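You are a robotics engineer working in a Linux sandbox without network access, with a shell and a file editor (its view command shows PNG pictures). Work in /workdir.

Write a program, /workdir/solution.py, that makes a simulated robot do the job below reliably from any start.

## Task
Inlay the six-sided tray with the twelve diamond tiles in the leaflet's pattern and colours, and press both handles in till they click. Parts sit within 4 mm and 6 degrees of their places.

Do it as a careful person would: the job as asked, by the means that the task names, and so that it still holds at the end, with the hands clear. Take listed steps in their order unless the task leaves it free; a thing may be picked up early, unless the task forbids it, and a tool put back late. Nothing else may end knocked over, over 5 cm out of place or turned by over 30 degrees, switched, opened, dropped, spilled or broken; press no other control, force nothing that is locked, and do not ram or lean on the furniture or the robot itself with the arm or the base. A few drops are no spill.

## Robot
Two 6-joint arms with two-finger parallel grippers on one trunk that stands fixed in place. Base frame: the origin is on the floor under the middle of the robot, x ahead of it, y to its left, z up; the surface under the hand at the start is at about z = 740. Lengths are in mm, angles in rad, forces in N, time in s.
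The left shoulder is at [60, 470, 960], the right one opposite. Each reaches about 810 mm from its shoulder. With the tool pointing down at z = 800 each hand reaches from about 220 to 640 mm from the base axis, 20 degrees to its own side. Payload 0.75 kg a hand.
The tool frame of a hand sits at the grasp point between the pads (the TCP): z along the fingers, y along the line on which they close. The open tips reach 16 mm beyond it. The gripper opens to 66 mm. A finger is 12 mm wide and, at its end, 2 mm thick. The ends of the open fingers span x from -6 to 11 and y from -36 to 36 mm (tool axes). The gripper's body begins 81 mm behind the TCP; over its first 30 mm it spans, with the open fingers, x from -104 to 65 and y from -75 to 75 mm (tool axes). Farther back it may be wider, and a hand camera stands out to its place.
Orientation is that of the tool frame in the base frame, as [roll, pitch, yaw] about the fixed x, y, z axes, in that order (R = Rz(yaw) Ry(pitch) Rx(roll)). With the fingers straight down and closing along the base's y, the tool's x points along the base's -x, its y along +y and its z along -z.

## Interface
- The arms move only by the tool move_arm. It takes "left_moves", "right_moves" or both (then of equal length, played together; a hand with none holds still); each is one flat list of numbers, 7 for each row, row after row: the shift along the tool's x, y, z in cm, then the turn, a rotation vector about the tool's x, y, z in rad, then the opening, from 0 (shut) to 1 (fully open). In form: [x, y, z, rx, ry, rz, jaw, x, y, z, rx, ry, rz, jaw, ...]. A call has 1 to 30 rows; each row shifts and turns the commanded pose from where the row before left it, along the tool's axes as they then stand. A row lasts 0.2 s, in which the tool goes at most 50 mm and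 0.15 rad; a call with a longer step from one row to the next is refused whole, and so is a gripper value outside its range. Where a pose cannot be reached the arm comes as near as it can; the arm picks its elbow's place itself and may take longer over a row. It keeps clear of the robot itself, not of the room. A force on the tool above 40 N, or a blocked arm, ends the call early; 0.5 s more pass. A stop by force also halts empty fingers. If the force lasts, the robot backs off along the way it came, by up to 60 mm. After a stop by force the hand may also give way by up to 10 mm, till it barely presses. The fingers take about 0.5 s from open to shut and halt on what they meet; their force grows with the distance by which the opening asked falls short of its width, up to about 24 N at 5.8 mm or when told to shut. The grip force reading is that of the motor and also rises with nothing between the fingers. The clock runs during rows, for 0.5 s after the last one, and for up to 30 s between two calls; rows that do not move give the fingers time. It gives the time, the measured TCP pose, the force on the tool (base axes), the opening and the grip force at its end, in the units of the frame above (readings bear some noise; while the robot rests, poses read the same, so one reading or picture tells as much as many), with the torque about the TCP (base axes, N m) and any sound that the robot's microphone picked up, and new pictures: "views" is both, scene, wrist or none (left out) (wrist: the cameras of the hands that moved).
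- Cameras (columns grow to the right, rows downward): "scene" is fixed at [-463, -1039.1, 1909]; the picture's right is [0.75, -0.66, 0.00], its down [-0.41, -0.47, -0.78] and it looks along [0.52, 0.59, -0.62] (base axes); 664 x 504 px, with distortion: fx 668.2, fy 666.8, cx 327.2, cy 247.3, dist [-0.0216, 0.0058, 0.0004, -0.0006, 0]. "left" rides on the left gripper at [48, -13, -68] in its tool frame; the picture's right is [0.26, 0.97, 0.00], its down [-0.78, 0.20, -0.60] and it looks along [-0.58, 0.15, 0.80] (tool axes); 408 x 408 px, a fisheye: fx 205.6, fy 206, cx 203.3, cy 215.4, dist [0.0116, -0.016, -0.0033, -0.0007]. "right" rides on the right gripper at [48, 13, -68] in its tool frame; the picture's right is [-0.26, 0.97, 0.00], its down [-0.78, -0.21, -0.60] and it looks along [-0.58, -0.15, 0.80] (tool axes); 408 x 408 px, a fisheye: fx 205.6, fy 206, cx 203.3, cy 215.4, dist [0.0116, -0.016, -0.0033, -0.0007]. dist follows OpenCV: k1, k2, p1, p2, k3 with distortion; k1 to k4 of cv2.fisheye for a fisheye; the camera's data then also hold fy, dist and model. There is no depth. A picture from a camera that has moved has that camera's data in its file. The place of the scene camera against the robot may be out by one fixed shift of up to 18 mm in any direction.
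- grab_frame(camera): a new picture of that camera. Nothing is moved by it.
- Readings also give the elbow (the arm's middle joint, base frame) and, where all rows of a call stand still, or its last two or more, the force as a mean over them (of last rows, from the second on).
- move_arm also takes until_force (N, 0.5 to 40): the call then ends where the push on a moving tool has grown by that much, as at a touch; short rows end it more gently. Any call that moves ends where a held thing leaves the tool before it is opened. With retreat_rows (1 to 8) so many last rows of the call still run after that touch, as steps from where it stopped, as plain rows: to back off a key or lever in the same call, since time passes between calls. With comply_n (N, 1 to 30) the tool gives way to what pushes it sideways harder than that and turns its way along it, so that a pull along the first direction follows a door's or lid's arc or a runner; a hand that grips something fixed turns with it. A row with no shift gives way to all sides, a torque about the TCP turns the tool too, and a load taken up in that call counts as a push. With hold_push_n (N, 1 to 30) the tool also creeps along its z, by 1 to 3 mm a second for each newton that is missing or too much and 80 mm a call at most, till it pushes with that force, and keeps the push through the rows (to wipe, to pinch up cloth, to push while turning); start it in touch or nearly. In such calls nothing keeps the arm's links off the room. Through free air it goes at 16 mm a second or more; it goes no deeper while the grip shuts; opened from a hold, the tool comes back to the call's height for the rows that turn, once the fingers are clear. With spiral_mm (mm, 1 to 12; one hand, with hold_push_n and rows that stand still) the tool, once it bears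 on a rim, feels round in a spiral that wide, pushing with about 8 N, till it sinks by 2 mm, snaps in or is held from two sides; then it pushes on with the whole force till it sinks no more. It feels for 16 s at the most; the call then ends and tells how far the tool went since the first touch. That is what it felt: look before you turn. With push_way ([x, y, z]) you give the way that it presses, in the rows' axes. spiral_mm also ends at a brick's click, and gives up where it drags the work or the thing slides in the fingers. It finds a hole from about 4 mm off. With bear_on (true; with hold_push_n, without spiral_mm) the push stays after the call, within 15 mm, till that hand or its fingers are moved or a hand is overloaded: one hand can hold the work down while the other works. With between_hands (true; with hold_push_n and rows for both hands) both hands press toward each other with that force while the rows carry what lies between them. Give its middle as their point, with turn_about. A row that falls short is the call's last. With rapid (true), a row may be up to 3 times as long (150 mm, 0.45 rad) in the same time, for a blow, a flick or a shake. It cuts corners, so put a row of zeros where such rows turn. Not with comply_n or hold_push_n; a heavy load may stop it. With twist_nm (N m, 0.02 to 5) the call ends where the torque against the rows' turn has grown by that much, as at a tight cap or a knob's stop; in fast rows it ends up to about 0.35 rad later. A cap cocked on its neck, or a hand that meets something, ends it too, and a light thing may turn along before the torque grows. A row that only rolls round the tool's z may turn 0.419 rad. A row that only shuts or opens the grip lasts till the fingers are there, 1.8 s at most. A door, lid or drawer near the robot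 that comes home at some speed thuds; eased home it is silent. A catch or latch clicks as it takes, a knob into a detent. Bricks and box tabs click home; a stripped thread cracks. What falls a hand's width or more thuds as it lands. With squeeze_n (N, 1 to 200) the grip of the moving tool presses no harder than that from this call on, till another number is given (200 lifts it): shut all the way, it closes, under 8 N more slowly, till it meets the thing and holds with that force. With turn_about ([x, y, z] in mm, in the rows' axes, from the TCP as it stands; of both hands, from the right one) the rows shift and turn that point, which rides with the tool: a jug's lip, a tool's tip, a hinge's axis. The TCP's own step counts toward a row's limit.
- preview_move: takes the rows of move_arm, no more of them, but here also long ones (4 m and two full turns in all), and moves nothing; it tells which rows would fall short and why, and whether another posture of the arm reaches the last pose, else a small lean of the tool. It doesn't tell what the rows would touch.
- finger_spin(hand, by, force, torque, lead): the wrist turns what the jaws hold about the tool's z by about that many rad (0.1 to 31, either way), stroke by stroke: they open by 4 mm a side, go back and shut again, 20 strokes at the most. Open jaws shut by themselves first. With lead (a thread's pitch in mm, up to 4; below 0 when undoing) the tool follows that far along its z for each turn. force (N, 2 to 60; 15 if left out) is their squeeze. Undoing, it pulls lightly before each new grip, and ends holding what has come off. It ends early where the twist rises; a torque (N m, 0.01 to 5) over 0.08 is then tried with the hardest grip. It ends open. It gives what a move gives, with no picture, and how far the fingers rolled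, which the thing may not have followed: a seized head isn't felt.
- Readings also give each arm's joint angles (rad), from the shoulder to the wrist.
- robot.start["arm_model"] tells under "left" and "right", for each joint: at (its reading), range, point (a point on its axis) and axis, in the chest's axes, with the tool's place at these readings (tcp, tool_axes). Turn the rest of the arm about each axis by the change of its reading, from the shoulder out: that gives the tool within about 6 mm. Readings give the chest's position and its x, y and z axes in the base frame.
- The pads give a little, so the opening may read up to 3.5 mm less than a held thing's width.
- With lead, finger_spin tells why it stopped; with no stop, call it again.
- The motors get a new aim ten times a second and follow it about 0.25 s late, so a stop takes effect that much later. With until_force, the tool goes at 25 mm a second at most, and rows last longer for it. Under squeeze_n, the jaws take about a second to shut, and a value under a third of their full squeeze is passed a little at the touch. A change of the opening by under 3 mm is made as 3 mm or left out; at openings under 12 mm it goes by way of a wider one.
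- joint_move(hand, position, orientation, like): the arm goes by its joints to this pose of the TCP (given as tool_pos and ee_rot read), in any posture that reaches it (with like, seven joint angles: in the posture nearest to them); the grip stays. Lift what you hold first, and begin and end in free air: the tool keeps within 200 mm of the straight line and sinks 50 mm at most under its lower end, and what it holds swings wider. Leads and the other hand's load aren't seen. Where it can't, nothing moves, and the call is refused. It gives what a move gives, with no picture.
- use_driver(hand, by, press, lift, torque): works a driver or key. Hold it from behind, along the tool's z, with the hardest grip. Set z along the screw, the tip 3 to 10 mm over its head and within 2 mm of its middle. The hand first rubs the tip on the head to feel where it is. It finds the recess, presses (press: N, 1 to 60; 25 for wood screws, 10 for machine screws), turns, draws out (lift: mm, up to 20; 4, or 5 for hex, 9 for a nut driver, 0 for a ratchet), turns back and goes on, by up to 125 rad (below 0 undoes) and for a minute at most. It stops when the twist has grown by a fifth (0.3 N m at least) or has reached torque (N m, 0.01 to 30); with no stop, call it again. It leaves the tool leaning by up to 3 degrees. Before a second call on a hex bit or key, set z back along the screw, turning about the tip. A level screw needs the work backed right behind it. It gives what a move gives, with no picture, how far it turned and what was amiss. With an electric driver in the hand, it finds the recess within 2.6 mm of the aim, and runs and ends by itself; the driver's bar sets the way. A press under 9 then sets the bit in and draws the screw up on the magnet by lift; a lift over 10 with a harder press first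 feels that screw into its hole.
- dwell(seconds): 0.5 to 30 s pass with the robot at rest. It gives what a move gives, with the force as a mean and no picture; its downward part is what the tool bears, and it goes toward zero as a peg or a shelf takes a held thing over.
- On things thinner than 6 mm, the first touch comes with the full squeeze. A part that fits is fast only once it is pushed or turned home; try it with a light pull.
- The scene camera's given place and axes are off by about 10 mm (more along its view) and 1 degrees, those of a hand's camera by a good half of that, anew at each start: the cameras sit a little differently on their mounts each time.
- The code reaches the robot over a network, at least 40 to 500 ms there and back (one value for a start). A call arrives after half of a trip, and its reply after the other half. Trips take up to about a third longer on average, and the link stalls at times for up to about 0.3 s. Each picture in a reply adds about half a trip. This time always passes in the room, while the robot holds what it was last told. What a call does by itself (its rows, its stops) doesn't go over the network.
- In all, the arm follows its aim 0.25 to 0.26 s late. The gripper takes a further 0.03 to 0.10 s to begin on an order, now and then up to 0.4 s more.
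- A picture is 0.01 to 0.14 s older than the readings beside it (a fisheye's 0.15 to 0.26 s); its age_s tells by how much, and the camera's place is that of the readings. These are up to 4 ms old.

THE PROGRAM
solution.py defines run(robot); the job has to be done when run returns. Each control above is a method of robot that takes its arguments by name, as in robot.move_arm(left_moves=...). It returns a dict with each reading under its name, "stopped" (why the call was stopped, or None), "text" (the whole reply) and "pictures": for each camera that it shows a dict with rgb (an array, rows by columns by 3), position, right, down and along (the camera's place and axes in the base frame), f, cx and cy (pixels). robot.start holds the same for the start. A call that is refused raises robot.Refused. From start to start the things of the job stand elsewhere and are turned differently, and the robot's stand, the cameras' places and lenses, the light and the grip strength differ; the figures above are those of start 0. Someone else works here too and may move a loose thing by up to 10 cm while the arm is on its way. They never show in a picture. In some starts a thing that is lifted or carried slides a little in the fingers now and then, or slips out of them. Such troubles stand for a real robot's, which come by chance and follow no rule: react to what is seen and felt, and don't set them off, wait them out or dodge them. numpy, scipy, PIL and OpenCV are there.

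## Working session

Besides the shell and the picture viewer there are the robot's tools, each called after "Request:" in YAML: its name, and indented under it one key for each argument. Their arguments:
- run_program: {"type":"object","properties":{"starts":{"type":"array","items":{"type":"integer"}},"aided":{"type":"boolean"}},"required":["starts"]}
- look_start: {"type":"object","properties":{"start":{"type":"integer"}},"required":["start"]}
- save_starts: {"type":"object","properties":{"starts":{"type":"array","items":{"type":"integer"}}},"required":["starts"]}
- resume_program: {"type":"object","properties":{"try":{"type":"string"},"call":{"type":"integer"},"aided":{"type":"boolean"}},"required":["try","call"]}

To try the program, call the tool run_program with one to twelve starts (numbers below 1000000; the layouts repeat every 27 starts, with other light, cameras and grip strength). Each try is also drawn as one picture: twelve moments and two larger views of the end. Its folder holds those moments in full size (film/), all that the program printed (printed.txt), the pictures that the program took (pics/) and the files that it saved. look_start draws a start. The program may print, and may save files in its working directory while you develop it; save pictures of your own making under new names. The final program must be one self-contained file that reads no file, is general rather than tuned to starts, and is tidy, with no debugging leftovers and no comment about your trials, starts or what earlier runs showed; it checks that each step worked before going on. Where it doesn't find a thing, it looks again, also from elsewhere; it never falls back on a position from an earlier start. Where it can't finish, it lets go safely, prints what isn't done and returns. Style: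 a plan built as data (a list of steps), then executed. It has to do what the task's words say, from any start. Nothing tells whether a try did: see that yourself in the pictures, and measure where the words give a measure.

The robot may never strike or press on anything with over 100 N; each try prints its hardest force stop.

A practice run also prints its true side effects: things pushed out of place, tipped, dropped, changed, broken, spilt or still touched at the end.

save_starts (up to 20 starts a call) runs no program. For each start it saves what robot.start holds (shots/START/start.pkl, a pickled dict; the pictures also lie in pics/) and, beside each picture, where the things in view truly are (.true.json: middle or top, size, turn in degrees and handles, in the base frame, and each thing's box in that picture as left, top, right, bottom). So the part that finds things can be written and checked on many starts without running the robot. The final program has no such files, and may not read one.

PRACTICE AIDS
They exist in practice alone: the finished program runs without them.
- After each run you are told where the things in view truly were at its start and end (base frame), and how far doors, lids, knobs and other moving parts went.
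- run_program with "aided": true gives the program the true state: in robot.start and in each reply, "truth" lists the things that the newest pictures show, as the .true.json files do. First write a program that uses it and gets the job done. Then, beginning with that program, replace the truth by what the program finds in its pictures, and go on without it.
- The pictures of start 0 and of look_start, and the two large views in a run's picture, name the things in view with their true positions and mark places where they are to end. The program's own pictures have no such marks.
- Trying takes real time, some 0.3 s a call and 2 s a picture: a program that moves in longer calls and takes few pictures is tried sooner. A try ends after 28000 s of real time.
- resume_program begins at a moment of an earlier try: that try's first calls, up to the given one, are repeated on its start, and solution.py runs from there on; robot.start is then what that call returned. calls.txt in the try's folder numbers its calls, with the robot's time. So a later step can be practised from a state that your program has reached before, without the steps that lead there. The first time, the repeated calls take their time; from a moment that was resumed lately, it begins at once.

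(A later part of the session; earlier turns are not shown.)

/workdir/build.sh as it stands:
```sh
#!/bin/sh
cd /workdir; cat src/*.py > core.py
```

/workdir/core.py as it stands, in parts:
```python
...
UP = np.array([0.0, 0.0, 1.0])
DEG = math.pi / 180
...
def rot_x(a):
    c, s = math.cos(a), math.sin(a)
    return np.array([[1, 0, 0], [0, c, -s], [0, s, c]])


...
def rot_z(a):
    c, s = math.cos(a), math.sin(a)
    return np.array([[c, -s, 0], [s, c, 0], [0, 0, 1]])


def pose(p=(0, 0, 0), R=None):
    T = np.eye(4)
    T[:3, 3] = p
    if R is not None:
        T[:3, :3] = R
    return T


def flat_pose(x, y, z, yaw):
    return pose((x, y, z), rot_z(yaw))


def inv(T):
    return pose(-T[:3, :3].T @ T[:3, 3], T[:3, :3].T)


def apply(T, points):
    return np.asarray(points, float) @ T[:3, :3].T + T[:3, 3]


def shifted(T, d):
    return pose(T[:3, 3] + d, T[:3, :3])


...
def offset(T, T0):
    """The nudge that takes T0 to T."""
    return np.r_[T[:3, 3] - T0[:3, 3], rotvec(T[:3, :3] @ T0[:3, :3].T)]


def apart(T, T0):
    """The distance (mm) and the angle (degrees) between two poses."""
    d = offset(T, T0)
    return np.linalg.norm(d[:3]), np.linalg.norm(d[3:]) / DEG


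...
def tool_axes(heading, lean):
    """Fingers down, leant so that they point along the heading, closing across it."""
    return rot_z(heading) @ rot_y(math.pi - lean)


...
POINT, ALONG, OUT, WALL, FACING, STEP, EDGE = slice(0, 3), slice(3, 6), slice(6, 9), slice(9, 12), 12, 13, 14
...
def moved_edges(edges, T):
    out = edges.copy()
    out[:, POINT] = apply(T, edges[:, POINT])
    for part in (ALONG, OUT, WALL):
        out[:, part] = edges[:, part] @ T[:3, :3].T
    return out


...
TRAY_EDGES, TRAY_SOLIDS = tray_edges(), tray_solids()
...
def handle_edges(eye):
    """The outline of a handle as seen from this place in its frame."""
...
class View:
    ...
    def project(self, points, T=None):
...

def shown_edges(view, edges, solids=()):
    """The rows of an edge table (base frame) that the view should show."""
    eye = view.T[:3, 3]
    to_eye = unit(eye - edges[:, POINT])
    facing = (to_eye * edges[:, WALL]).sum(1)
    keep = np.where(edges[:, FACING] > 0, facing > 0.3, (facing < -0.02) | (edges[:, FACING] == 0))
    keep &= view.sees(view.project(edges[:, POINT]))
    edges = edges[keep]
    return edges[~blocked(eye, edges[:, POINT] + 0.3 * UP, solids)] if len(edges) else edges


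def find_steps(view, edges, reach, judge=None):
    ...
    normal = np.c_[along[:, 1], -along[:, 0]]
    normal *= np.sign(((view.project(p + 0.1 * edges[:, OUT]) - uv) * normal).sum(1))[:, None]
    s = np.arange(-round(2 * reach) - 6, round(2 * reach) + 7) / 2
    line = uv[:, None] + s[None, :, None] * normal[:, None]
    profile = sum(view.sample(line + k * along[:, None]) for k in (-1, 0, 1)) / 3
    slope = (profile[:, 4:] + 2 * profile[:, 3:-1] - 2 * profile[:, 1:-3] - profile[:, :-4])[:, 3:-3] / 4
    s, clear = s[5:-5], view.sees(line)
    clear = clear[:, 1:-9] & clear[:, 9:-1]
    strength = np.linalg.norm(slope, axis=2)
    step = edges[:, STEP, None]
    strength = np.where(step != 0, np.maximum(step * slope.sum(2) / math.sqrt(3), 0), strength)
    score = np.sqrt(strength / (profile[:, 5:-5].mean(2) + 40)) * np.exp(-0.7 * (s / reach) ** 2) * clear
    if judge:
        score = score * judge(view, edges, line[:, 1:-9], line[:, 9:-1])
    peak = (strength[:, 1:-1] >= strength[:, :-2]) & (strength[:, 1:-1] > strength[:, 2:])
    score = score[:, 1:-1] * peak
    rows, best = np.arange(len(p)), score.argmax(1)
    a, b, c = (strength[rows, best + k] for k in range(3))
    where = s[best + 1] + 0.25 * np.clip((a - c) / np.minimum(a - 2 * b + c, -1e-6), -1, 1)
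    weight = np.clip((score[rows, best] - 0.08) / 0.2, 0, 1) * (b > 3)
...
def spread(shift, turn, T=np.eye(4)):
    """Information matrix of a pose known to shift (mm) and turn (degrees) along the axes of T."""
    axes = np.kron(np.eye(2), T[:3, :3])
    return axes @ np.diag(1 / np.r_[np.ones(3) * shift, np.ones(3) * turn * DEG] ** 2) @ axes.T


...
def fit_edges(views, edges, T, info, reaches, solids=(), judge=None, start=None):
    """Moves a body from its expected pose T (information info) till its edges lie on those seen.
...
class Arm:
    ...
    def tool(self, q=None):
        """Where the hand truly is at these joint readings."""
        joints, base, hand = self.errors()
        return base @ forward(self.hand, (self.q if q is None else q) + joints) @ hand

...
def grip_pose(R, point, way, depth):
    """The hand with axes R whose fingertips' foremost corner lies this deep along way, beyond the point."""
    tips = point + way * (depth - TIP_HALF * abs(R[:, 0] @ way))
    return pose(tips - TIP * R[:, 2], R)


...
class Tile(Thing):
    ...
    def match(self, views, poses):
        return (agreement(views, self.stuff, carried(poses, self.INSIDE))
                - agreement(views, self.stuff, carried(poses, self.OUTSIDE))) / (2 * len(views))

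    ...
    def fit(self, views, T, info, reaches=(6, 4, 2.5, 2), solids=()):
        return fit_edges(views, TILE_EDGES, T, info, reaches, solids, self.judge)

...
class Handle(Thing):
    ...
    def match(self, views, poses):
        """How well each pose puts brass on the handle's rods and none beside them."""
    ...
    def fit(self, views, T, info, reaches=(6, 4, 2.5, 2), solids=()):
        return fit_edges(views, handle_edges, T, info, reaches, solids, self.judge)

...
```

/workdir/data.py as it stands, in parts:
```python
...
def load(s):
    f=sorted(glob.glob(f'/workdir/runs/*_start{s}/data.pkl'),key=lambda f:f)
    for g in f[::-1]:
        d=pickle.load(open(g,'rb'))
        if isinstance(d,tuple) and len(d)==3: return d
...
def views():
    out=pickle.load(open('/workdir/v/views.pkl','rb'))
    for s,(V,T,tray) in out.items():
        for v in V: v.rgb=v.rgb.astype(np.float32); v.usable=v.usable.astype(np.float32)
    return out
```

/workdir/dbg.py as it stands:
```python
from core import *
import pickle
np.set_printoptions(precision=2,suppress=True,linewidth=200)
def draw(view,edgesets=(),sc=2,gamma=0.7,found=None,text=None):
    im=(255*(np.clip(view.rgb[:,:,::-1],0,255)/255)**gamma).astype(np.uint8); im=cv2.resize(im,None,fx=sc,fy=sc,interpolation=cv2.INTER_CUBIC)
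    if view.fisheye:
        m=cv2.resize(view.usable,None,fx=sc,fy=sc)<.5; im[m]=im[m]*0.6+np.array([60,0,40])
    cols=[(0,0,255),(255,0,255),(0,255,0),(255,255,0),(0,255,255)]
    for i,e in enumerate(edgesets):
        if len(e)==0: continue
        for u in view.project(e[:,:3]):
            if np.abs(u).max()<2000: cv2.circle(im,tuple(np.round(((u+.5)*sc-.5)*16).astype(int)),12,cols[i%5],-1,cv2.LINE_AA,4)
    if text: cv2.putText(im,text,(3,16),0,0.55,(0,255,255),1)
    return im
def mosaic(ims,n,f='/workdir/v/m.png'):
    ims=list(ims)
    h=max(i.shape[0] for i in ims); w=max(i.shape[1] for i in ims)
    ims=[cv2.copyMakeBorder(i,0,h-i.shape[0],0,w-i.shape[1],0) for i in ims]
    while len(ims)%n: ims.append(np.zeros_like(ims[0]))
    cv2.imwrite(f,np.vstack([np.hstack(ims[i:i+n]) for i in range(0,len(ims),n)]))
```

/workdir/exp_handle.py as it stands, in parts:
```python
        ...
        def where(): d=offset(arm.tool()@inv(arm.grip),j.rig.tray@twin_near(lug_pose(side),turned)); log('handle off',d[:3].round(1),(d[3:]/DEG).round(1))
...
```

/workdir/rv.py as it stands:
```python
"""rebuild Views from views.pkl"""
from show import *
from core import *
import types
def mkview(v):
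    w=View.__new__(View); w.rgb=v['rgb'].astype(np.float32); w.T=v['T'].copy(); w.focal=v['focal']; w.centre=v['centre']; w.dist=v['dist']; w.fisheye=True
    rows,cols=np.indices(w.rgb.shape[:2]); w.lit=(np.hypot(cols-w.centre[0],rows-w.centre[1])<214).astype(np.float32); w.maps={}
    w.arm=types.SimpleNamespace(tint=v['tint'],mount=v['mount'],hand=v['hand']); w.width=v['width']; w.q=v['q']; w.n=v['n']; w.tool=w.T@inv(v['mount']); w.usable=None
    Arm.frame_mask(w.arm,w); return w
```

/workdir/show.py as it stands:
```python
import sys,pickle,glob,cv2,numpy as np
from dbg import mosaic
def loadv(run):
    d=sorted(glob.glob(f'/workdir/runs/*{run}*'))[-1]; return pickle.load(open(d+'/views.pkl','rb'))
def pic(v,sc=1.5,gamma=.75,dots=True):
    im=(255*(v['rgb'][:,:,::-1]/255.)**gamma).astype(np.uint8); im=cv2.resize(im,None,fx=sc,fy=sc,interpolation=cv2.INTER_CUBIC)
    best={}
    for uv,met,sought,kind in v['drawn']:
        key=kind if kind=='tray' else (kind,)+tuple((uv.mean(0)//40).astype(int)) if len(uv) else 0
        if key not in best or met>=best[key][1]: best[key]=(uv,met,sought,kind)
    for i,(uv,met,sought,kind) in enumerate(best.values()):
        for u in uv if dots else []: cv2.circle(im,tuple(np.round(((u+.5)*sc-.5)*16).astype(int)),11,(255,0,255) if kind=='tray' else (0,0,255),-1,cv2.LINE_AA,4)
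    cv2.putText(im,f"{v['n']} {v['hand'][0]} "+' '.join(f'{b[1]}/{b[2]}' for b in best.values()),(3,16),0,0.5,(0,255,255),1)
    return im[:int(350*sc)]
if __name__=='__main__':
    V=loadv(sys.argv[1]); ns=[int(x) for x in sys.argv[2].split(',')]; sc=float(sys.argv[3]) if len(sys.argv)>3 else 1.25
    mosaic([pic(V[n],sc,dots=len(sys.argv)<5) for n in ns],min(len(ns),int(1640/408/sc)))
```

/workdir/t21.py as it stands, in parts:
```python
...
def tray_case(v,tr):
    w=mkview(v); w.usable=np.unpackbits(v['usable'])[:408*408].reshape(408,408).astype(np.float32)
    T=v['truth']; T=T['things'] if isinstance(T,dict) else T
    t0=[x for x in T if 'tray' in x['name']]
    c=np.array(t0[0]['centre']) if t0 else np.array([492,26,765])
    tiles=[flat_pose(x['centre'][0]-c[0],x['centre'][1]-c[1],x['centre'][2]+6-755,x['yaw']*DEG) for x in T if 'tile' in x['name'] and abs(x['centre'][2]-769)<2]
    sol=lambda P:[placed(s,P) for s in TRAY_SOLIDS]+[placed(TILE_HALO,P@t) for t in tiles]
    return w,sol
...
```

View /workdir/v/m.png

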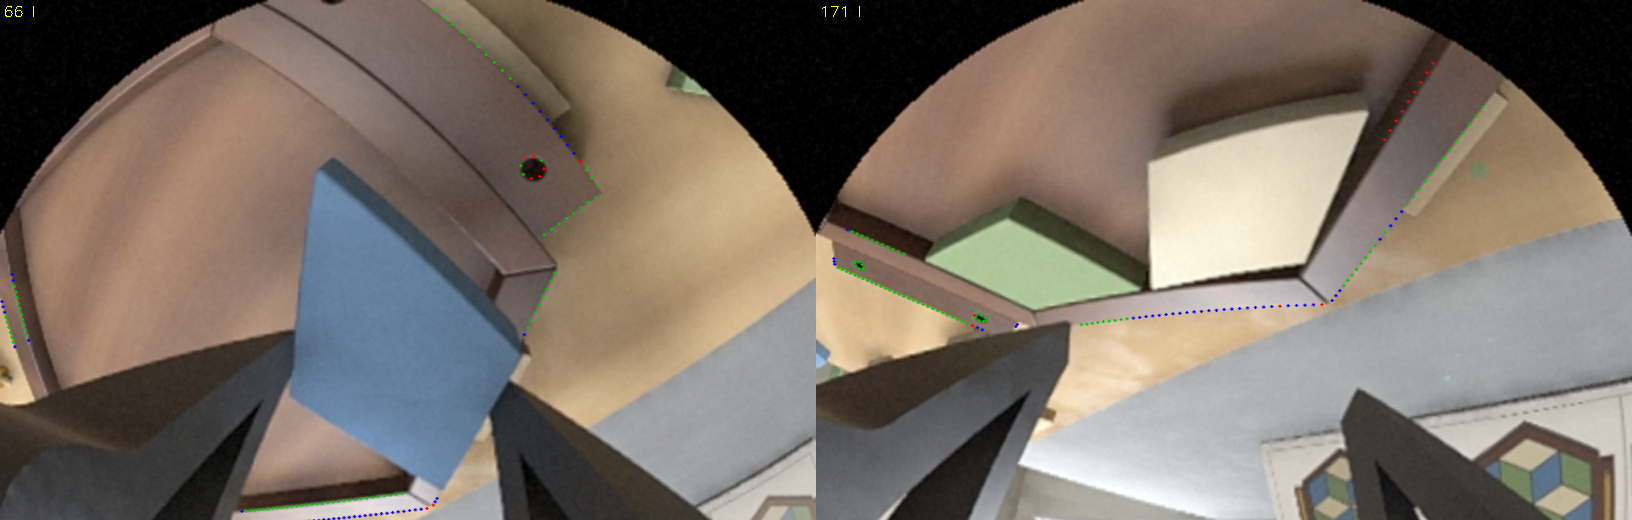

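```bash
cd /workdir && cat > ed.py <<'E'
def sub(path,old,new,n=1):
    s=open('/workdir/src/'+path).read(); assert s.count(old)==n,(path,s.count(old),old[:60]); open('/workdir/src/'+path,'w').write(s.replace(old,new))
E
python - <<'E'
from ed import sub
sub('d_vision.py','''    strength = np.linalg.norm(slope, axis=2)
    step = edges[:, STEP, None]
    strength = np.where(step != 0, np.maximum(step * slope.sum(2) / math.sqrt(3), 0), strength)
''','''    step = edges[:, STEP, None, None]
    strength = np.linalg.norm(np.where(step != 0, np.maximum(step * slope @ TONES.T, 0), slope), axis=2)
''')
sub('d_vision.py','''def shown_edges(''','''TONES = np.array([[0.58, 0.58, 0.58], [0.8, 0.8, -1.6], [0, 0, 0]])         # a step goes to lighter or to yellower


def shown_edges(''')
E
./build.sh; cat > t22.py <<'E'
from t21 import *
import core
rng=np.random.default_rng(0)
for run,xy in(('027_start4',(498,29.5)),('027_start7',None),('027_start15',None),('026_start20',(497.5,23.5))):
    V=pickle.load(open(f'runs/{run}/views.pkl','rb'))
    if xy is None:
        import re; m=re.findall(r'study  \w+\(([\d.]+),([\d.]+),755',open(f'runs/{run}/log.txt').read())[-1]; xy=(float(m[0])+20,float(m[1]))
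    tr=flat_pose(*xy,755,0); R={}
    for v in [v for v in V[52:] if any(x[3]=='tray' for x in v['drawn'])][::3]:
        w,sol=tray_case(v,tr)
        for k in(0,0.8):
            core.TONES[1]=np.array([1,1,-2])*k
            f=max((fit_edges([w],TRAY_EDGES,tr,spread(2,.7),(6,4,2.5,2),sol,start=shifted(tr,s)) for s in((0,0,0),(2,0,0),(-2,0,0),(0,2,0),(0,-2,0))),key=lambda f:f.met)
            a=rng.uniform(0,6.3); t2=shifted(f.T,rng.uniform(7,25)*rot_z(a)[0]); g=fit_edges([w],TRAY_EDGES,t2,spread(1.5,.5),(4,2.5,2),sol)
            R.setdefault(k,[]).append((f.share,g.share if apart(g.T,f.T)[0]>3 and g.met>=40 else 0))
    for k,r in R.items():
        r=np.array(r); print(run,k,len(r),'right',np.percentile(r[:,0],[0,5,20,50]).round(2),'wrong',np.sort(r[:,1])[-5:].round(2))
E
python t22.py
```

```text
027_start4 0 68 right [0.54 0.63 0.78 0.89] wrong [0.65 0.66 0.67 0.77 0.82]
027_start4 0.8 68 right [0.65 0.86 0.91 0.95] wrong [0.58 0.62 0.65 0.66 0.7 ]
027_start7 0 24 right [0.66 0.72 0.85 0.94] wrong [0.61 0.63 0.69 0.78 0.83]
027_start7 0.8 24 right [0.68 0.84 0.87 0.95] wrong [0.5  0.56 0.72 0.78 0.8 ]
027_start15 0 29 right [0.74 0.75 0.84 0.92] wrong [0.62 0.63 0.64 0.67 0.96]
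027_start15 0.8 29 right [0.75 0.76 0.85 0.93] wrong [0.64 0.68 0.7  0.87 1.  ]
026_start20 0 50 right [0.65 0.71 0.78 0.87] wrong [0.57 0.58 0.58 0.67 0.72]
026_start20 0.8 50 right [0.65 0.74 0.83 0.92] wrong [0.7  0.7  0.78 0.84 0.85]
```

```bash
cd /workdir && sed -n '1,45p;118,315p' src/c_shapes.py; grep -n "def tool_axes" -A8 src/*.py
```

```text
# ---------------------------------------------------------------- the things' shapes

TABLE_TOP, BOARD_TOP, BOARD_HALF = 740.0, 755.0, (175.0, 430.0)
TRAY_ON_BOARD = 20.0                        # the tray's middle lies this far beyond the board's
RIM_OUT, RIM_IN, RIM_TOP, FLOOR = 112.5, 97.7, 20.0, 8.0
LUG_HALF, LUG_OUT, LUG_TOP = 54.0, 136.8, 20.2
HOLE_X, HOLE_Y, HOLE_RADIUS = 36.0, 124.75, 3.25
TILE_LONG, TILE_SHORT, TILE_THICK = 47.8, 27.6, 12.0      # half diagonals
TILE_WIDTH = 2 * TILE_LONG * TILE_SHORT / math.hypot(TILE_LONG, TILE_SHORT)
TILE_CORNERS = np.array([[TILE_LONG, 0], [0, TILE_SHORT], [-TILE_LONG, 0], [0, -TILE_SHORT]])


def hexagon(apothem):
    a = np.arange(6) * 60 * DEG
    return np.c_[np.cos(a), np.sin(a)] * apothem / math.cos(30 * DEG)


def rectangle(x0, x1, y0, y1):
    (x0, x1), (y0, y1) = sorted((x0, x1)), sorted((y0, y1))
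    return np.array([[x0, y0], [x1, y0], [x1, y1], [x0, y1]], float)


def at_height(outline, z):
    return np.c_[outline, np.full(len(outline), z)]


def side_normals(outline):
    """Outward normals of a counter-clockwise outline."""
    d = unit(np.roll(outline, -1, 0) - outline)
    return np.c_[d[:, 1], -d[:, 0]]


def prism(outline, z0, z1):
    """A convex solid as planes (n, c): inside is where n.x + c < 0."""
    n = side_normals(outline)
    return np.vstack([np.c_[n, np.zeros(len(n)), -(n * outline).sum(1)], [0, 0, 1, -z1], [0, 0, -1, z0]])


def placed(solid, T):
    return solid @ inv(T)


def blocked(eye, points, solids):
    """Which points a solid hides from the eye."""
# A handle's frame lies in the middle of its bar, x along the bar, the pegs pointing to -z.
BAR_HALF, BAR_RADIUS, POST_RADIUS, COLLAR_RADIUS, PEG_RADIUS = 51.7, 5.65, 4.0, 6.9, 2.9
COLLAR_TOP, COLLAR_DEPTH, PEG_DEPTH = 24.3, 30.0, 39.1


def turned_part(origin, axis, profile):
    """Rings of points on a convex turned part; the profile lists distances along the axis, and radii."""
    a = np.arange(24) * 15 * DEG
    ring = np.outer(np.cos(a), [0, 1, 0]) + np.outer(np.sin(a), np.cross(axis, [0, 1, 0]))
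    return np.vstack([np.add(origin, np.multiply(axis, distance)) + radius * ring for distance, radius in profile])


def handle_parts():
    """The bar, then the posts, the collars and the pegs."""
    half = [(BAR_HALF, BAR_RADIUS - 1.5), (BAR_HALF - 1.5, BAR_RADIUS)]
    legs = [[(0, POST_RADIUS), (COLLAR_TOP, POST_RADIUS)],
            [(COLLAR_TOP, POST_RADIUS), (COLLAR_DEPTH - 2, COLLAR_RADIUS), (COLLAR_DEPTH, COLLAR_RADIUS)],
            [(COLLAR_DEPTH, PEG_RADIUS), (PEG_DEPTH - 1, PEG_RADIUS), (PEG_DEPTH, PEG_RADIUS - 0.8)]]
    return [turned_part((0, 0, 0), (1, 0, 0), half + [(-x, radius) for x, radius in half])] + [
        turned_part((x, 0, 0), -UP, profile) for profile in legs for x in (-HOLE_X, HOLE_X)]


HANDLE_PARTS, FIRST_PEG = handle_parts(), 5
PEG_TIPS = np.array([[-HOLE_X, 0, -PEG_DEPTH], [HOLE_X, 0, -PEG_DEPTH]])


def handle_edges(eye):
    """The outline of a handle as seen from this place in its frame."""
    ahead = unit(-15 * UP - eye)
    across = np.linalg.svd(ahead[None])[2][1:].T

    def flattened(points):
        return (points - eye) @ across * (np.linalg.norm(eye) / np.maximum((points - eye) @ ahead, 5))[:, None]
    edges, outlines = [], []
    for number, part in enumerate(HANDLE_PARTS):
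        corners = part[cv2.convexHull(flattened(part).astype(np.float32), returnPoints=False)[:, 0]]
        sides = np.roll(corners, -1, 0) - corners
        ends = np.cumsum(np.linalg.norm(sides, axis=1))
        at = np.arange(0.5, ends[-1], 1.5 if number else 2.5)
        k = np.searchsorted(ends, at)
        points = corners[k] + sides[k] - unit(sides[k]) * (ends[k] - at)[:, None]
        out = unit(np.cross(sides[k], points - eye))
        out *= np.sign(((points - part.mean(0)) * out).sum(1))[:, None]
        edges.append(np.c_[points, unit(sides[k]), out, np.zeros((len(k), 6))])
        outlines.append(prism(flattened(corners), -9, 9))
    edges = edge_table(edges)
    beyond = np.c_[flattened(edges[:, POINT] + edges[:, OUT]), np.tile([0, 1], (len(edges), 1))]
    return edges[np.all([((beyond @ outline.T).max(1) > 0.5) | (edges[:, EDGE] == number)
                         for number, outline in enumerate(outlines)], 0)]


# The hand, in tool axes. The frame's x is put through the middle of the fingertips.
TIP, TIP_HALF, JAW_OPEN = 16.0, 5.2, 66.0
FINGER_END = np.array([[5.2, 0, 16], [-5.2, 0, 16], [-5.2, 1.5, 16], [11.5, 23, -24], [-19.5, 23, -24],
                       [11.5, 3.5, -24], [-19.5, 4, -24]])
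FINGER_ROOT = np.array([[11.5, 23, -22], [-19.5, 23, -24], [11.5, 3.5, -24], [-19.5, 4, -24], [17, 32, -27],
                        [-20, 36, -30], [19, 36, -45], [20, 12, -45], [-38, 9, -75], [-38, 45, -75],
                        [22, 9, -75], [22, 42, -70]])


def finger_edges(width):
    """The outline of both fingertips as the hand's camera sees it."""
    edges = []
    for s in (1, -1):
        near, far = np.array([TIP_HALF, s * (width / 2 + 0.1), TIP]), np.array([-TIP_HALF, s * width / 2, TIP - 0.3])
        edges += [edge(near, far, UP, step=1, spacing=0.8, trim=2),
                  edge(far, far + [-14.24, 4 * s, -40], [0, -s, 0], step=1, spacing=2),
                  edge(near, near + [3.3, 12.47 * s, -22], [1, s / 2, 0], step=1, spacing=1.5)]
    return edge_table(edges)


def both_fingers(points, width):
    return [(points + [0, width / 2, 0]) * [1, s, 1] for s in (1, -1)]


def hull_points(corners, count):
    """Points along the lines between all the corners of a convex part."""
    a, b = np.triu_indices(len(corners), 1)
    return np.unique(np.linspace(corners[a], corners[b], count).reshape(-1, 3).round(1), axis=0)


def box_points(xs, ys, zs, count=7):
    points = np.array(list(itertools.product(*(np.linspace(*ends, count) for ends in (xs, ys, zs)))))
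    return points[((points == points.min(0)) | (points == points.max(0))).sum(1) > 0]


FINGER_POINTS = hull_points(FINGER_END, 13)
TIP_POINTS = FINGER_POINTS[FINGER_POINTS[:, 2] > TIP - 10]
SHANK_POINTS = np.vstack([FINGER_POINTS[FINGER_POINTS[:, 2] <= TIP - 10][::2], hull_points(FINGER_ROOT, 3)])
BODY_POINTS = np.vstack([box_points((-40, 28), (-76, 76), (-105, -76), 5), box_points((-108, -30), (-40, 40), (-160, -81), 4),
                         box_points((25, 62), (-35, 35), (-105, -55), 3), box_points((-50, 50), (-50, 50), (-240, -111), 4)])


def hand_parts(width):
    """The hand's points part by part, each with the room it needs beside and below it."""
    return [(np.vstack(both_fingers(TIP_POINTS, width)), 2, -0.6),
            (np.vstack(both_fingers(SHANK_POINTS, width)), 3, 2.0), (BODY_POINTS, 8, 3.0)]


# A slot of the pattern is named by its bearing from the tray's middle: the outer ones lie
# in the tray's corners, the inner ones make a star between them.
OUTER_RADIUS, INNER_RADIUS, TILE_LEVEL = 84.5, 48.8, FLOOR + TILE_THICK
SLOTS = (60, -60, 180, 0, 120, -120, 30, -30, 90, -90, 150, -150)          # in the leaflet's order
COLOURS, LIES = ("blue", "green", "cream"), (30, 90, 150)


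def is_outer(slot):
    return slot % 60 == 0


def lie_of(slot):
    """The direction of the slot's long diagonal; the tiles that lie one way share a colour."""
    return (slot + 90 * is_outer(slot)) % 180


def slot_pose(slot, outward=0.0):
    radius = (OUTER_RADIUS if is_outer(slot) else INNER_RADIUS) + outward
    return flat_pose(radius * math.cos(slot * DEG), radius * math.sin(slot * DEG), TILE_LEVEL, lie_of(slot) * DEG)


def neighbours_of(slot):
    """The slots that share a side with this one; those of an inner slot begin with the two outer ones."""
    return [other for turn in (30, 60)[:1 if is_outer(slot) else 2] for other in SLOTS if abs((other - slot + 180) % 360 - 180) == turn]


def lug_pose(side):
    """The place of a handle that is pressed home."""
    return pose((0, side * HOLE_Y, LUG_TOP + COLLAR_DEPTH))


# The leaflet's frame lies on the table under its middle, x away from the reader.
LEAFLET_HALF, LEAFLET_FOOT, LEAFLET_RIDGE, LEAFLET_TOP = 210.0, 96.5, 38.3, 265.0
DRAWINGS = [(69.7, -126.2, 0.37, 0.38), (77.7, 25.1, 0.39, 0.47)]      # middle and scales, up the sheet and across


def leaflet_faces(T):
    return [apply(T, [(foot, -LEAFLET_HALF, 0), (foot, LEAFLET_HALF, 0), (LEAFLET_RIDGE, LEAFLET_HALF, LEAFLET_TOP),
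                      (LEAFLET_RIDGE, -LEAFLET_HALF, LEAFLET_TOP)]) for foot in (-LEAFLET_FOOT, LEAFLET_FOOT)]


def drawn(points):
    """Where the leaflet's two drawings of the finished tray show these points of it."""
    slope = unit([LEAFLET_FOOT + LEAFLET_RIDGE, 0, LEAFLET_TOP])
    return np.vstack([np.outer(up + up_scale * points[:, 0], slope) + np.outer(across + scale * points[:, 1], [0, 1, 0])
                      for up, across, up_scale, scale in DRAWINGS]) - [LEAFLET_FOOT, 0, 0]


def fixture_faces(board, tray):
    """The upper faces of the board with its cleats and handle blocks, and of the tray."""
    on_board = [at_height(rectangle(-BOARD_HALF[0], BOARD_HALF[0], -BOARD_HALF[1], BOARD_HALF[1]), 0)]
    on_tray, outer, inner = [at_height(hexagon(RIM_OUT), FLOOR)], hexagon(RIM_OUT), hexagon(RIM_IN)
    for k in range(6):
        foot = LUG_OUT if k % 3 == 1 else RIM_OUT
        on_tray += [at_height(np.array([inner[k - 1], outer[k - 1], outer[k], inner[k]]), RIM_TOP),
                    at_height(rectangle(foot, foot + 13, -36, 36), 12) @ rot_z((30 + 60 * k) * DEG).T]
    for s in (1, -1):
        on_tray.append(at_height(rectangle(-LUG_HALF, LUG_HALF, s * RIM_OUT, s * LUG_OUT), LUG_TOP))
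        on_board.append(at_height(rectangle(121, 149, s * 280, s * 380), 12))
    return [apply(board, face) for face in on_board] + [apply(tray, face) for face in on_tray]


class Relief:
    """The height of whatever stands on the table, millimetre by millimetre."""
    CORNER, SIZE = np.array([100, -850]), np.array([1100, 1700])

    def __init__(self, faces):
        self.layers = {0: np.full(self.SIZE, TABLE_TOP, np.float32)}
        for face in faces:
            outline = face[:, :2] - self.CORNER
            low, high = (np.clip(ends, 0, self.SIZE - 1).astype(int) for ends in (outline.min(0), outline.max(0) + 2))
            if (high > low).all():
                mask = np.zeros(high - low, np.uint8)
                cv2.fillConvexPoly(mask, np.round((outline - low)[:, ::-1]).astype(np.int32), 1)
                a, b, c = np.linalg.lstsq(np.c_[outline - low, np.ones(len(face))], face[:, 2], rcond=None)[0]
                rows, cols = np.indices(mask.shape)
                patch = self.layers[0][low[0]:high[0], low[1]:high[1]]
                np.maximum(patch, mask * np.minimum(a * rows + b * cols + c, face[:, 2].max()), out=patch)

    def height(self, points, room=0):
        """The greatest height within this distance of each point."""
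        if room not in self.layers:
            self.layers[room] = cv2.dilate(self.layers[0], np.ones((2 * room + 1, 2 * room + 1), np.uint8))
        cells = np.clip(np.round(points[..., :2] - self.CORNER).astype(int), 0, self.SIZE - 1)
        return self.layers[room][cells[..., 0], cells[..., 1]]

    def clearance(self, poses, parts):
        """For each pose, how far the parts that it carries could sink before one lacks its room."""
        gaps = []
        for points, beside, below in parts:
            points = carried(poses, points)
            gaps.append((points[..., 2] - self.height(points, beside)).min(1) - below)
        return np.min(gaps, 0)

    def rested(self, poses, points, radii=0.0):
        """The poses let down, or lifted, till the points that they carry just touch."""
        points, poses = carried(poses, points), poses.copy()
        poses[:, 2, 3] -= (points[..., 2] - radii - self.height(points)).min(1)
        return poses
src/a_geom.py:112:def tool_axes(heading, lean):
src/a_geom.py-113-    """Fingers down, leant so that they point along the heading, closing across it."""
src/a_geom.py-114-    return rot_z(heading) @ rot_y(math.pi - lean)
src/a_geom.py-115-
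```

```bash
cd /workdir && awk '/CHECKPOINT fit_handleleft/{f=1} f' runs/027_start21/log.txt | grep -E 'STROKE|grip|!|> pick|pegs_of|sweep|press|SOUND|relay|STOP' | cut -c1-200 | head -70
```

```text
1669   > pick  <0.60 brass(614.7,355.5,797.8 y90.3 t0.9) L w12/24 c0.00 tool-tilt59 ->(499.2,150.9,815.2 y-0.3 t0.0)>
1708  ! start_peg Trouble('the handle cannot be made out in the fingers')
1708 ! fit_handle Trouble('the handle cannot be made out in the fingers')
1708  < relay  = None 
1708  < relay  = None 
1708 ! put_down Trouble('there is no room to put the handle down')
1708  < relay  = None 
1708  < relay  = None 
1708 ! put_down Trouble('there is no room to put the handle down')
1708  < relay  = None 
1708  < relay  = None 
1708 ! put_down Trouble('there is no room to put the handle down')
1729 ! survey Trouble('the handle cannot be made out in the fingers')
1734 ! review_inlay Trouble('the handle cannot be made out in the fingers')
1734  ! fetch Trouble('no brass part can be brought to its place')
1734 ! fit_handle Trouble('no brass part can be brought to its place')
1734  < relay  = <1.32 brass(613.0,355.7,798.8 y91.3 t3.6) L w66/75.1 c0.00 tool-tilt63 ->(541.0,365.4,771.8 y-165.6 t69.3)> 
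1753 ! put_down Trouble('a handle has gone from its place')
1827   > pick  <0.90 brass(509.1,126.2,782.2 y-25.6 t89.8) L w12/24 c0.05 tool-tilt10 ->(499.0,150.6,815.2 y-0.6 t0.0)>
1871    grip view242 shift(tool) [ 0.2 -0.6  1.6] turn [ 1.2 -0.7 -0.3] [(102, 127)] w 11.8
1871  ! start_peg Trouble('the handle has turned too far in the fingers')
1871 ! fit_handle Trouble('the handle has turned too far in the fingers')
1871  < relay  = <0.11 brass(498.3,149.9,848.8 y-2.0 t1.3) L w12/20.8 c0.00 tool-tilt80 ->(420.2,286.5,761.2 y29.4 t88.5)> 
1967   > pick  <0.77 brass(422.0,287.3,760.8 y29.0 t89.3) L w12/24 c0.05 tool-tilt11 ->(499.0,150.7,815.2 y-0.6 t0.0)>
2010    grip view258 shift(tool) [0.3 2.7 0.2] turn [ 0.9 -1.   0. ] [(98, 125)] w 11.8
2010  ! start_peg Trouble('the handle has turned too far in the fingers')
2010 ! fit_handle Trouble('the handle has turned too far in the fingers')
2010  < relay  = <0.14 brass(495.9,150.4,847.3 y-2.7 t1.4) L w12/20.8 c0.00 tool-tilt80 ->(440.3,286.5,763.2 y44.4 t87.9)> 
2127   < relay  = <1.86 brass(657.3,-378.2,762.7 y-165.1 t70.9) R w12/24 c0.13 tool-tilt22 ->(336.4,-92.5,766.7 y-135.6 t89.0)> 
2127   < relay  = <1.46 brass(440.9,286.4,757.8 y44.8 t88.6) L w12/24 c0.37 tool-tilt5 ->(420.3,286.7,761.2 y14.4 t88.5)> 
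2127   > pick  <1.46 brass(440.9,286.4,757.8 y44.8 t88.6) L w12/24 c0.37 tool-tilt5 ->(420.3,286.7,761.2 y14.4 t88.5)>
2154    grip view277 shift(tool) [-0.4  1.4  1.7] turn [ 0.3 -0.8 -0. ] [(93, 123), (93, 123), (93, 124), (92, 122)] w 11.5
2154    < relay  = <0.93 brass(440.4,285.0,801.6 y43.2 t88.8) L w12/20.5 c0.00 tool-tilt10 ->(420.3,286.7,761.2 y14.4 t88.5)> 
2165   > pick  <1.06 brass(420.9,287.0,761.9 y14.2 t88.4) L w12/24 c0.25 tool-tilt22 ->(498.9,150.6,815.2 y-0.6 t0.0)>
2201    grip view280 shift(tool) [-0.4  1.1  1.7] turn [ 3.1 -2.4 -0.8] [(95, 128), (95, 130), (102, 129)] w 11.8
2205    grip view281 shift(tool) [-0.1 -0.2  0.1] turn [ 0.2 -0.1  0.3] [(98, 128), (95, 127), (93, 127), (94, 127)] w 11.8
2208    grip view282 shift(tool) [-0.  -0.   0.2] turn [ 0.  -0.1  0. ] [(92, 127), (90, 127), (91, 127), (89, 127)] w 11.8
2217    grip view283 shift(tool) [0.1 0.3 0.3] turn [ 3.6  0.  -0.2] [(87, 119), (83, 117), (88, 120), (88, 120)] w 11.8
2217 STROKE 0 283 [ 0.4 -0.4 -4.7] [1.6 6.3 0. ]
2227  > pegs_of  brass(501.0,150.8,808.5 y-0.6 t4.2) 1.00
2248  < pegs_of  = [[0.8, -1.3, -7.2], [0.8, -1.1, -6.9]] 
2248  > press_home  1.00
2265 SOUND heard: snap
2268   > pick  <1.31 brass(657.3,-378.2,762.7 y-165.1 t70.9) R w12/24 c0.36 tool-tilt12 ->(496.3,-98.9,815.2 y179.4 t0.0)>
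2297    grip view289 shift(tool) [ 0.8  0.2 -0.3] turn [0.2 0.3 0.2] [(74, 112), (75, 112), (74, 112), (72, 114)] w 11.8
2302    grip view290 shift(tool) [-0.1  0.  -0.9] turn [-1.4  0.6  0.8] [(83, 109), (70, 109), (68, 109), (77, 112)] w 11.8
2305    grip view291 shift(tool) [ 0.3  0.4 -0.5] turn [-1.  -0.4 -1.1] [(66, 105), (64, 109), (65, 109), (67, 110)] w 11.8
2314    grip view292 shift(tool) [-0.1 -0.4  1.1] turn [ 7.4  4.1 -0.9] [(69, 109), (69, 109), (72, 110), (70, 110)] w 11.8
2314 STROKE 0 292 [-1.6 -3.   0.4] [-1.4 -2.7  0. ]
2316  ! start_peg Trouble('the handle has turned too far in the fingers')
2316 ! fit_handle Trouble('the handle has turned too far in the fingers')
2320  < relay  = <0.36 brass(493.7,-95.2,814.9 y-177.2 t6.9) R w12/20.8 c0.00 tool-tilt71 ->(414.6,-233.4,769.1 y149.8 t86.3)> 
2414   > pick  <0.67 brass(410.5,-235.1,763.4 y149.8 t89.6) R w12/24 c0.05 tool-tilt20 ->(496.2,-98.9,815.2 y179.4 t0.0)>
2461    grip view308 shift(tool) [ 0.7 -0.4 -0.1] turn [0.5 0.1 1. ] [(91, 124), (89, 125), (91, 125), (95, 126)] w 11.8
2464    grip view309 shift(tool) [ 0.   0.1 -0.3] turn [0.5 0.4 0. ] [(92, 124), (94, 125), (89, 124), (96, 125)] w 11.8
2467    grip view310 shift(tool) [ 0. -0. -0.] turn [-0.7  0.1 -0.1] [(95, 124), (92, 124), (86, 123), (91, 124)] w 11.8
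2477    grip view311 shift(tool) [ 0.  -0.  -0.1] turn [-1.1  0.5  0.7] [(84, 115), (80, 114), (83, 116), (84, 117)] w 11.8
2477 STROKE 0 311 [ 0.2  0.9 -5.6] [ 1.5 -6.5  0. ]
2486  > pegs_of  brass(499.6,-97.9,812.2 y179.3 t4.2) -1.00
2506  < pegs_of  = [[0.1, -2.8, 0.7], [-0.3, -0.5, -6.8]] 
2506  > sweep_peg  -1.00 -36.00 -2.83
2528  > pegs_of  brass(499.8,-96.8,810.8 y1.2 t8.4) -1.00
2543  < pegs_of  = [[0.4, 0.1, -6.5], [0.4, 0.3, -6.5]] 
2543  > press_home  -1.00
2561 SOUND heard: snap
```

```bash
cd /workdir && awk '$1>=1669 && $1<=1712' runs/027_start21/log.txt | cut -c1-170 | head -14; grep -E 'Trouble' -B3 runs/027_start21/log.txt | grep -E 'view' | awk '$1>700 && $1<1500' | cut -c1-150;  python - <<'E'
import pickle
V=pickle.load(open('runs/027_start21/views.pkl','rb'))
for v in V[120:232]:
    d=[x for x in v['drawn'] if x[3]=='tray']; t=[x for x in v['drawn'] if x[3]!='tray']
    if len(t)==4 and max(x[1]/max(x[2],1) for x in t)<0.8 and v['width']<50 or d and max(x[1]/x[2] for x in d)<0.66: print(v['n'],v['width'],[x[1:3] for x in v['drawn']][:5])
E
```

```text
1669   tray view218 183 220 [-0.6 -0.   0. ] [ 0.01  0.01 -0.35]
1669   refind view218 blue(456.3,-48.0,775.2 y-31.0 t1.2) True (50, 51) [-0.2 -0.9  1.1] [ 1.2  0.4 -0.7]
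1669   refind view218 blue(542.2,99.3,774.1 y-30.1 t1.0) True (57, 57) [ 0.1  0.  -0.1] [-0.   0.1  0.2]
1669   refind view218 green(542.4,49.5,773.7 y-149.8 t3.5) True (66, 70) [-1.2  0.1 -0.1] [-0.7 -2.6  0.4]
1669   refind view218 green(457.6,100.1,774.1 y29.7 t0.3) True (72, 72) [-0.1 -0.5 -0.6] [-0.1 -0.1 -0. ]
1669   refind view218 green(541.0,-47.7,775.6 y31.4 t2.7) True (56, 60) [-0.  -0.3  0.9] [ 1.3 -1.6  1.6]
1669   refind view218 cream(413.8,26.4,775.1 y-90.3 t0.5) True (72, 72) [ 0.  -0.3 -0. ] [-0.1 -0.5  0.1]
1669   refind view218 cream(584.1,25.5,775.0 y89.6 t0.7) True (61, 63) [ 0.6 -0.1 -0.4] [ 0.  -0.6 -0.3]
1669   refind view218 blue(541.3,1.8,776.0 y-29.6 t3.0) True (72, 72) [ 0.5  1.6 -0.5] [ 1.1 -1.3 -0.7]
1669   refind view218 cream(500.1,-22.5,775.2 y89.7 t0.8) True (46, 47) [-0.6 -0.6  0.9] [-0.3  0.6  0. ]
1669   refind view218 cream(500.2,75.2,775.0 y-90.2 t0.6) True (72, 72) [ 0.1  0.  -0.4] [-0.5  0.3  0.1]
1669   refind view218 green(457.1,2.0,777.0 y-150.6 t2.0) True (69, 72) [0.1 0.4 2.3] [ 1.8 -2.   0.2]
1669   refind view218 blue(458.6,51.4,775.8 y150.0 t2.3) True (72, 72) [ 0.4 -0.2  0.1] [2.3 0.  0.2]
1669 > lay_tile  60
143 46.8 [(20, 52), (42, 65), (43, 65), (41, 68)]
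160 46.8 [(51, 54), (37, 77)]
183 46.8 [(49, 57), (111, 187)]
185 65.8 [(149, 227)]
221 10.9 [(43, 111), (58, 125), (58, 123), (58, 124)]
```

```bash
cd /workdir && python show.py 027_start21 143,160,220,221 1.0;  awk '$1>=1670 && $1<=1708' runs/027_start21/log.txt | cut -c1-170 | head -14
```

```text
1681     tray view219 44 53 [-1.1 -0.2  0.5] [-0.06  0.13 -0.08]
1681     refind view219 brass(615.8,355.4,796.7 y88.9 t0.7) True (169, 202) [ 1.1 -0.1 -1.1] [-1.1 -0.9 -1.4]
1684     refind view220 brass(613.0,355.7,798.8 y91.3 t3.6) True (110, 149) [-2.7  0.3  2.1] [ 0.8 -3.5  2.4]
1686     go L (600.5,355.5,805.1 y91.3 t63.6) miss [-0.4 -0.2  0.3] [ 0.5 -0.3  0.1] F [-2.4, 1.6, 1.0]
1688     go L (607.7,355.6,801.5 y91.3 t63.6) miss [ 0.1 -0.6 -0.5] [ 0.1 -0.2  0.1] F [-3.6, 1.0, 1.3]
1690    < set_jaw L 0 = 11.80 
1693   < pick  = True 
1693  < fetch  = <0.60 brass(613.0,355.7,798.8 y91.3 t3.6) L w12/24 c0.00 tool-tilt64 ->(499.2,150.9,815.2 y-0.3 t0.0)> 
1693  > start_peg  <0.60 brass(613.0,355.7,798.8 y91.3 t3.6) L w12/24 c0.00 tool-tilt64 ->(499.2,150.9,815.2 y-0.3 t0.0)> 1.00
1708  ! start_peg Trouble('the handle cannot be made out in the fingers')
1708 ! fit_handle Trouble('the handle cannot be made out in the fingers')
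1708 > put_down  L
1708  < relay  = None 
1708  < relay  = None 
```

View /workdir/v/m.png

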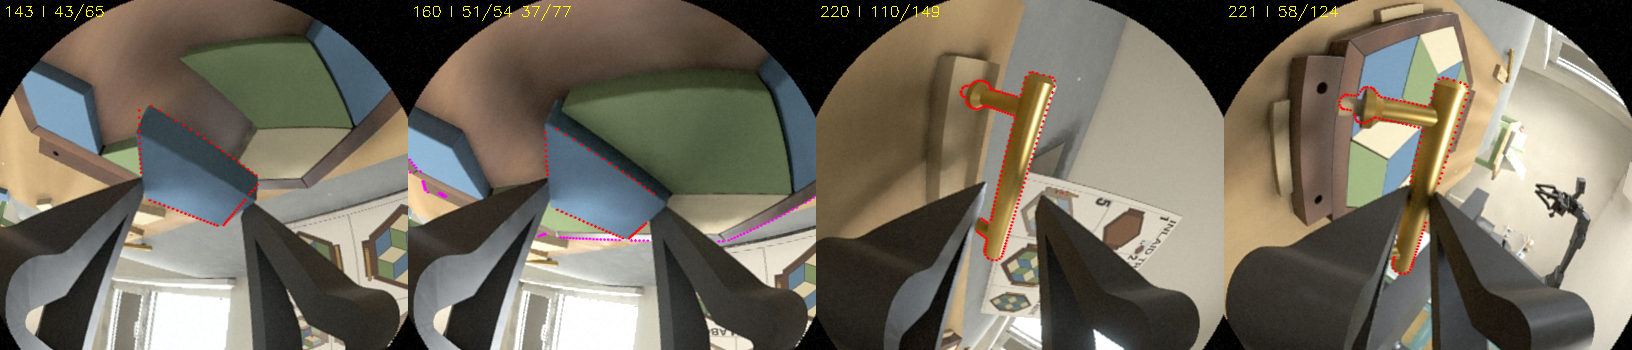

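```bash
cd /workdir && cat > t23.py <<'E'
from rv import *
import pickle,sys,time
V=pickle.load(open(f'runs/027_start21/views.pkl','rb'))
v=V[221]; w=mkview(v); tool=w.tool
rig=types.SimpleNamespace(tray=np.eye(4)); h=Handle(rig,'brass',flat_pose(900,0,0,0))
res=[]
for turn in range(-90,91,10):
  for back in (0,math.pi):
    R=rot_x(turn*DEG)@tool_axes(back,0); G=grip_pose(R,np.zeros(3),rot_x(turn*DEG)@-UP,10.)
    for dx in(-8,-4,0,4,8):
        T=tool@pose((dx,0,0))@inv(G); f=h.fit([w],T,spread((4,1,3),(6,6,3),tool),(8,5,3,2,2)); res.append((f.merit,f.met,f.sought,turn,back,dx,h.match([w],f.T[None])[0],offset(inv(tool)@f.T,inv(tool)@T),f))
res.sort(key=lambda r:-r[0])
for r in res[:8]: print(np.round(r[:7],2),r[7][:3].round(1),(r[7][3:]/DEG).round(1))
f=res[0][-1]; e=shown_edges(w,moved_edges(handle_edges(apply(inv(f.T),w.T[:3,3])),f.T)); v['drawn']=[(w.project(e[:,:3]),f.met,f.sought,'t')]
mosaic([pic(v,2.5)[120:720,150:750]],1)
E
python t23.py
```

```text
[-3.6  39.   71.   10.    3.14 -4.    0.5 ] [ 1.6 -1.3  2. ] [ 0.6 -0.1 -0.1]
[ -4.2  39.   72.  -10.    0.   -4.    0.5] [ 1.7 -1.4  1.7] [ 0.6 -0.6  0. ]
[-5.8  35.   68.    0.    0.   -4.    0.43] [ 1.9 -1.2  2.3] [-2.2 -1.6  0.2]
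[ -6.6   39.    76.   -10.     0.     4.     0.47] [ 0.5 -1.3  2. ] [-0.5 -0.5  0. ]
[ -6.6   36.    71.   -10.     0.     8.     0.46] [ 1.3 -1.2  2.3] [-0.1  1.5 -0.5]
[-6.6  36.   71.    0.    3.14  8.    0.48] [ 1.4 -1.1  3. ] [-5.   0.5 -0.2]
[-7.4  34.   69.    0.    0.    8.    0.51] [ 1.1 -1.1  2.6] [-4.8  1.2 -0.4]
[-7.4  34.   69.   10.    3.14  0.    0.53] [-1.1 -1.1  2.8] [ 0.7 -2.4  0.3]
```

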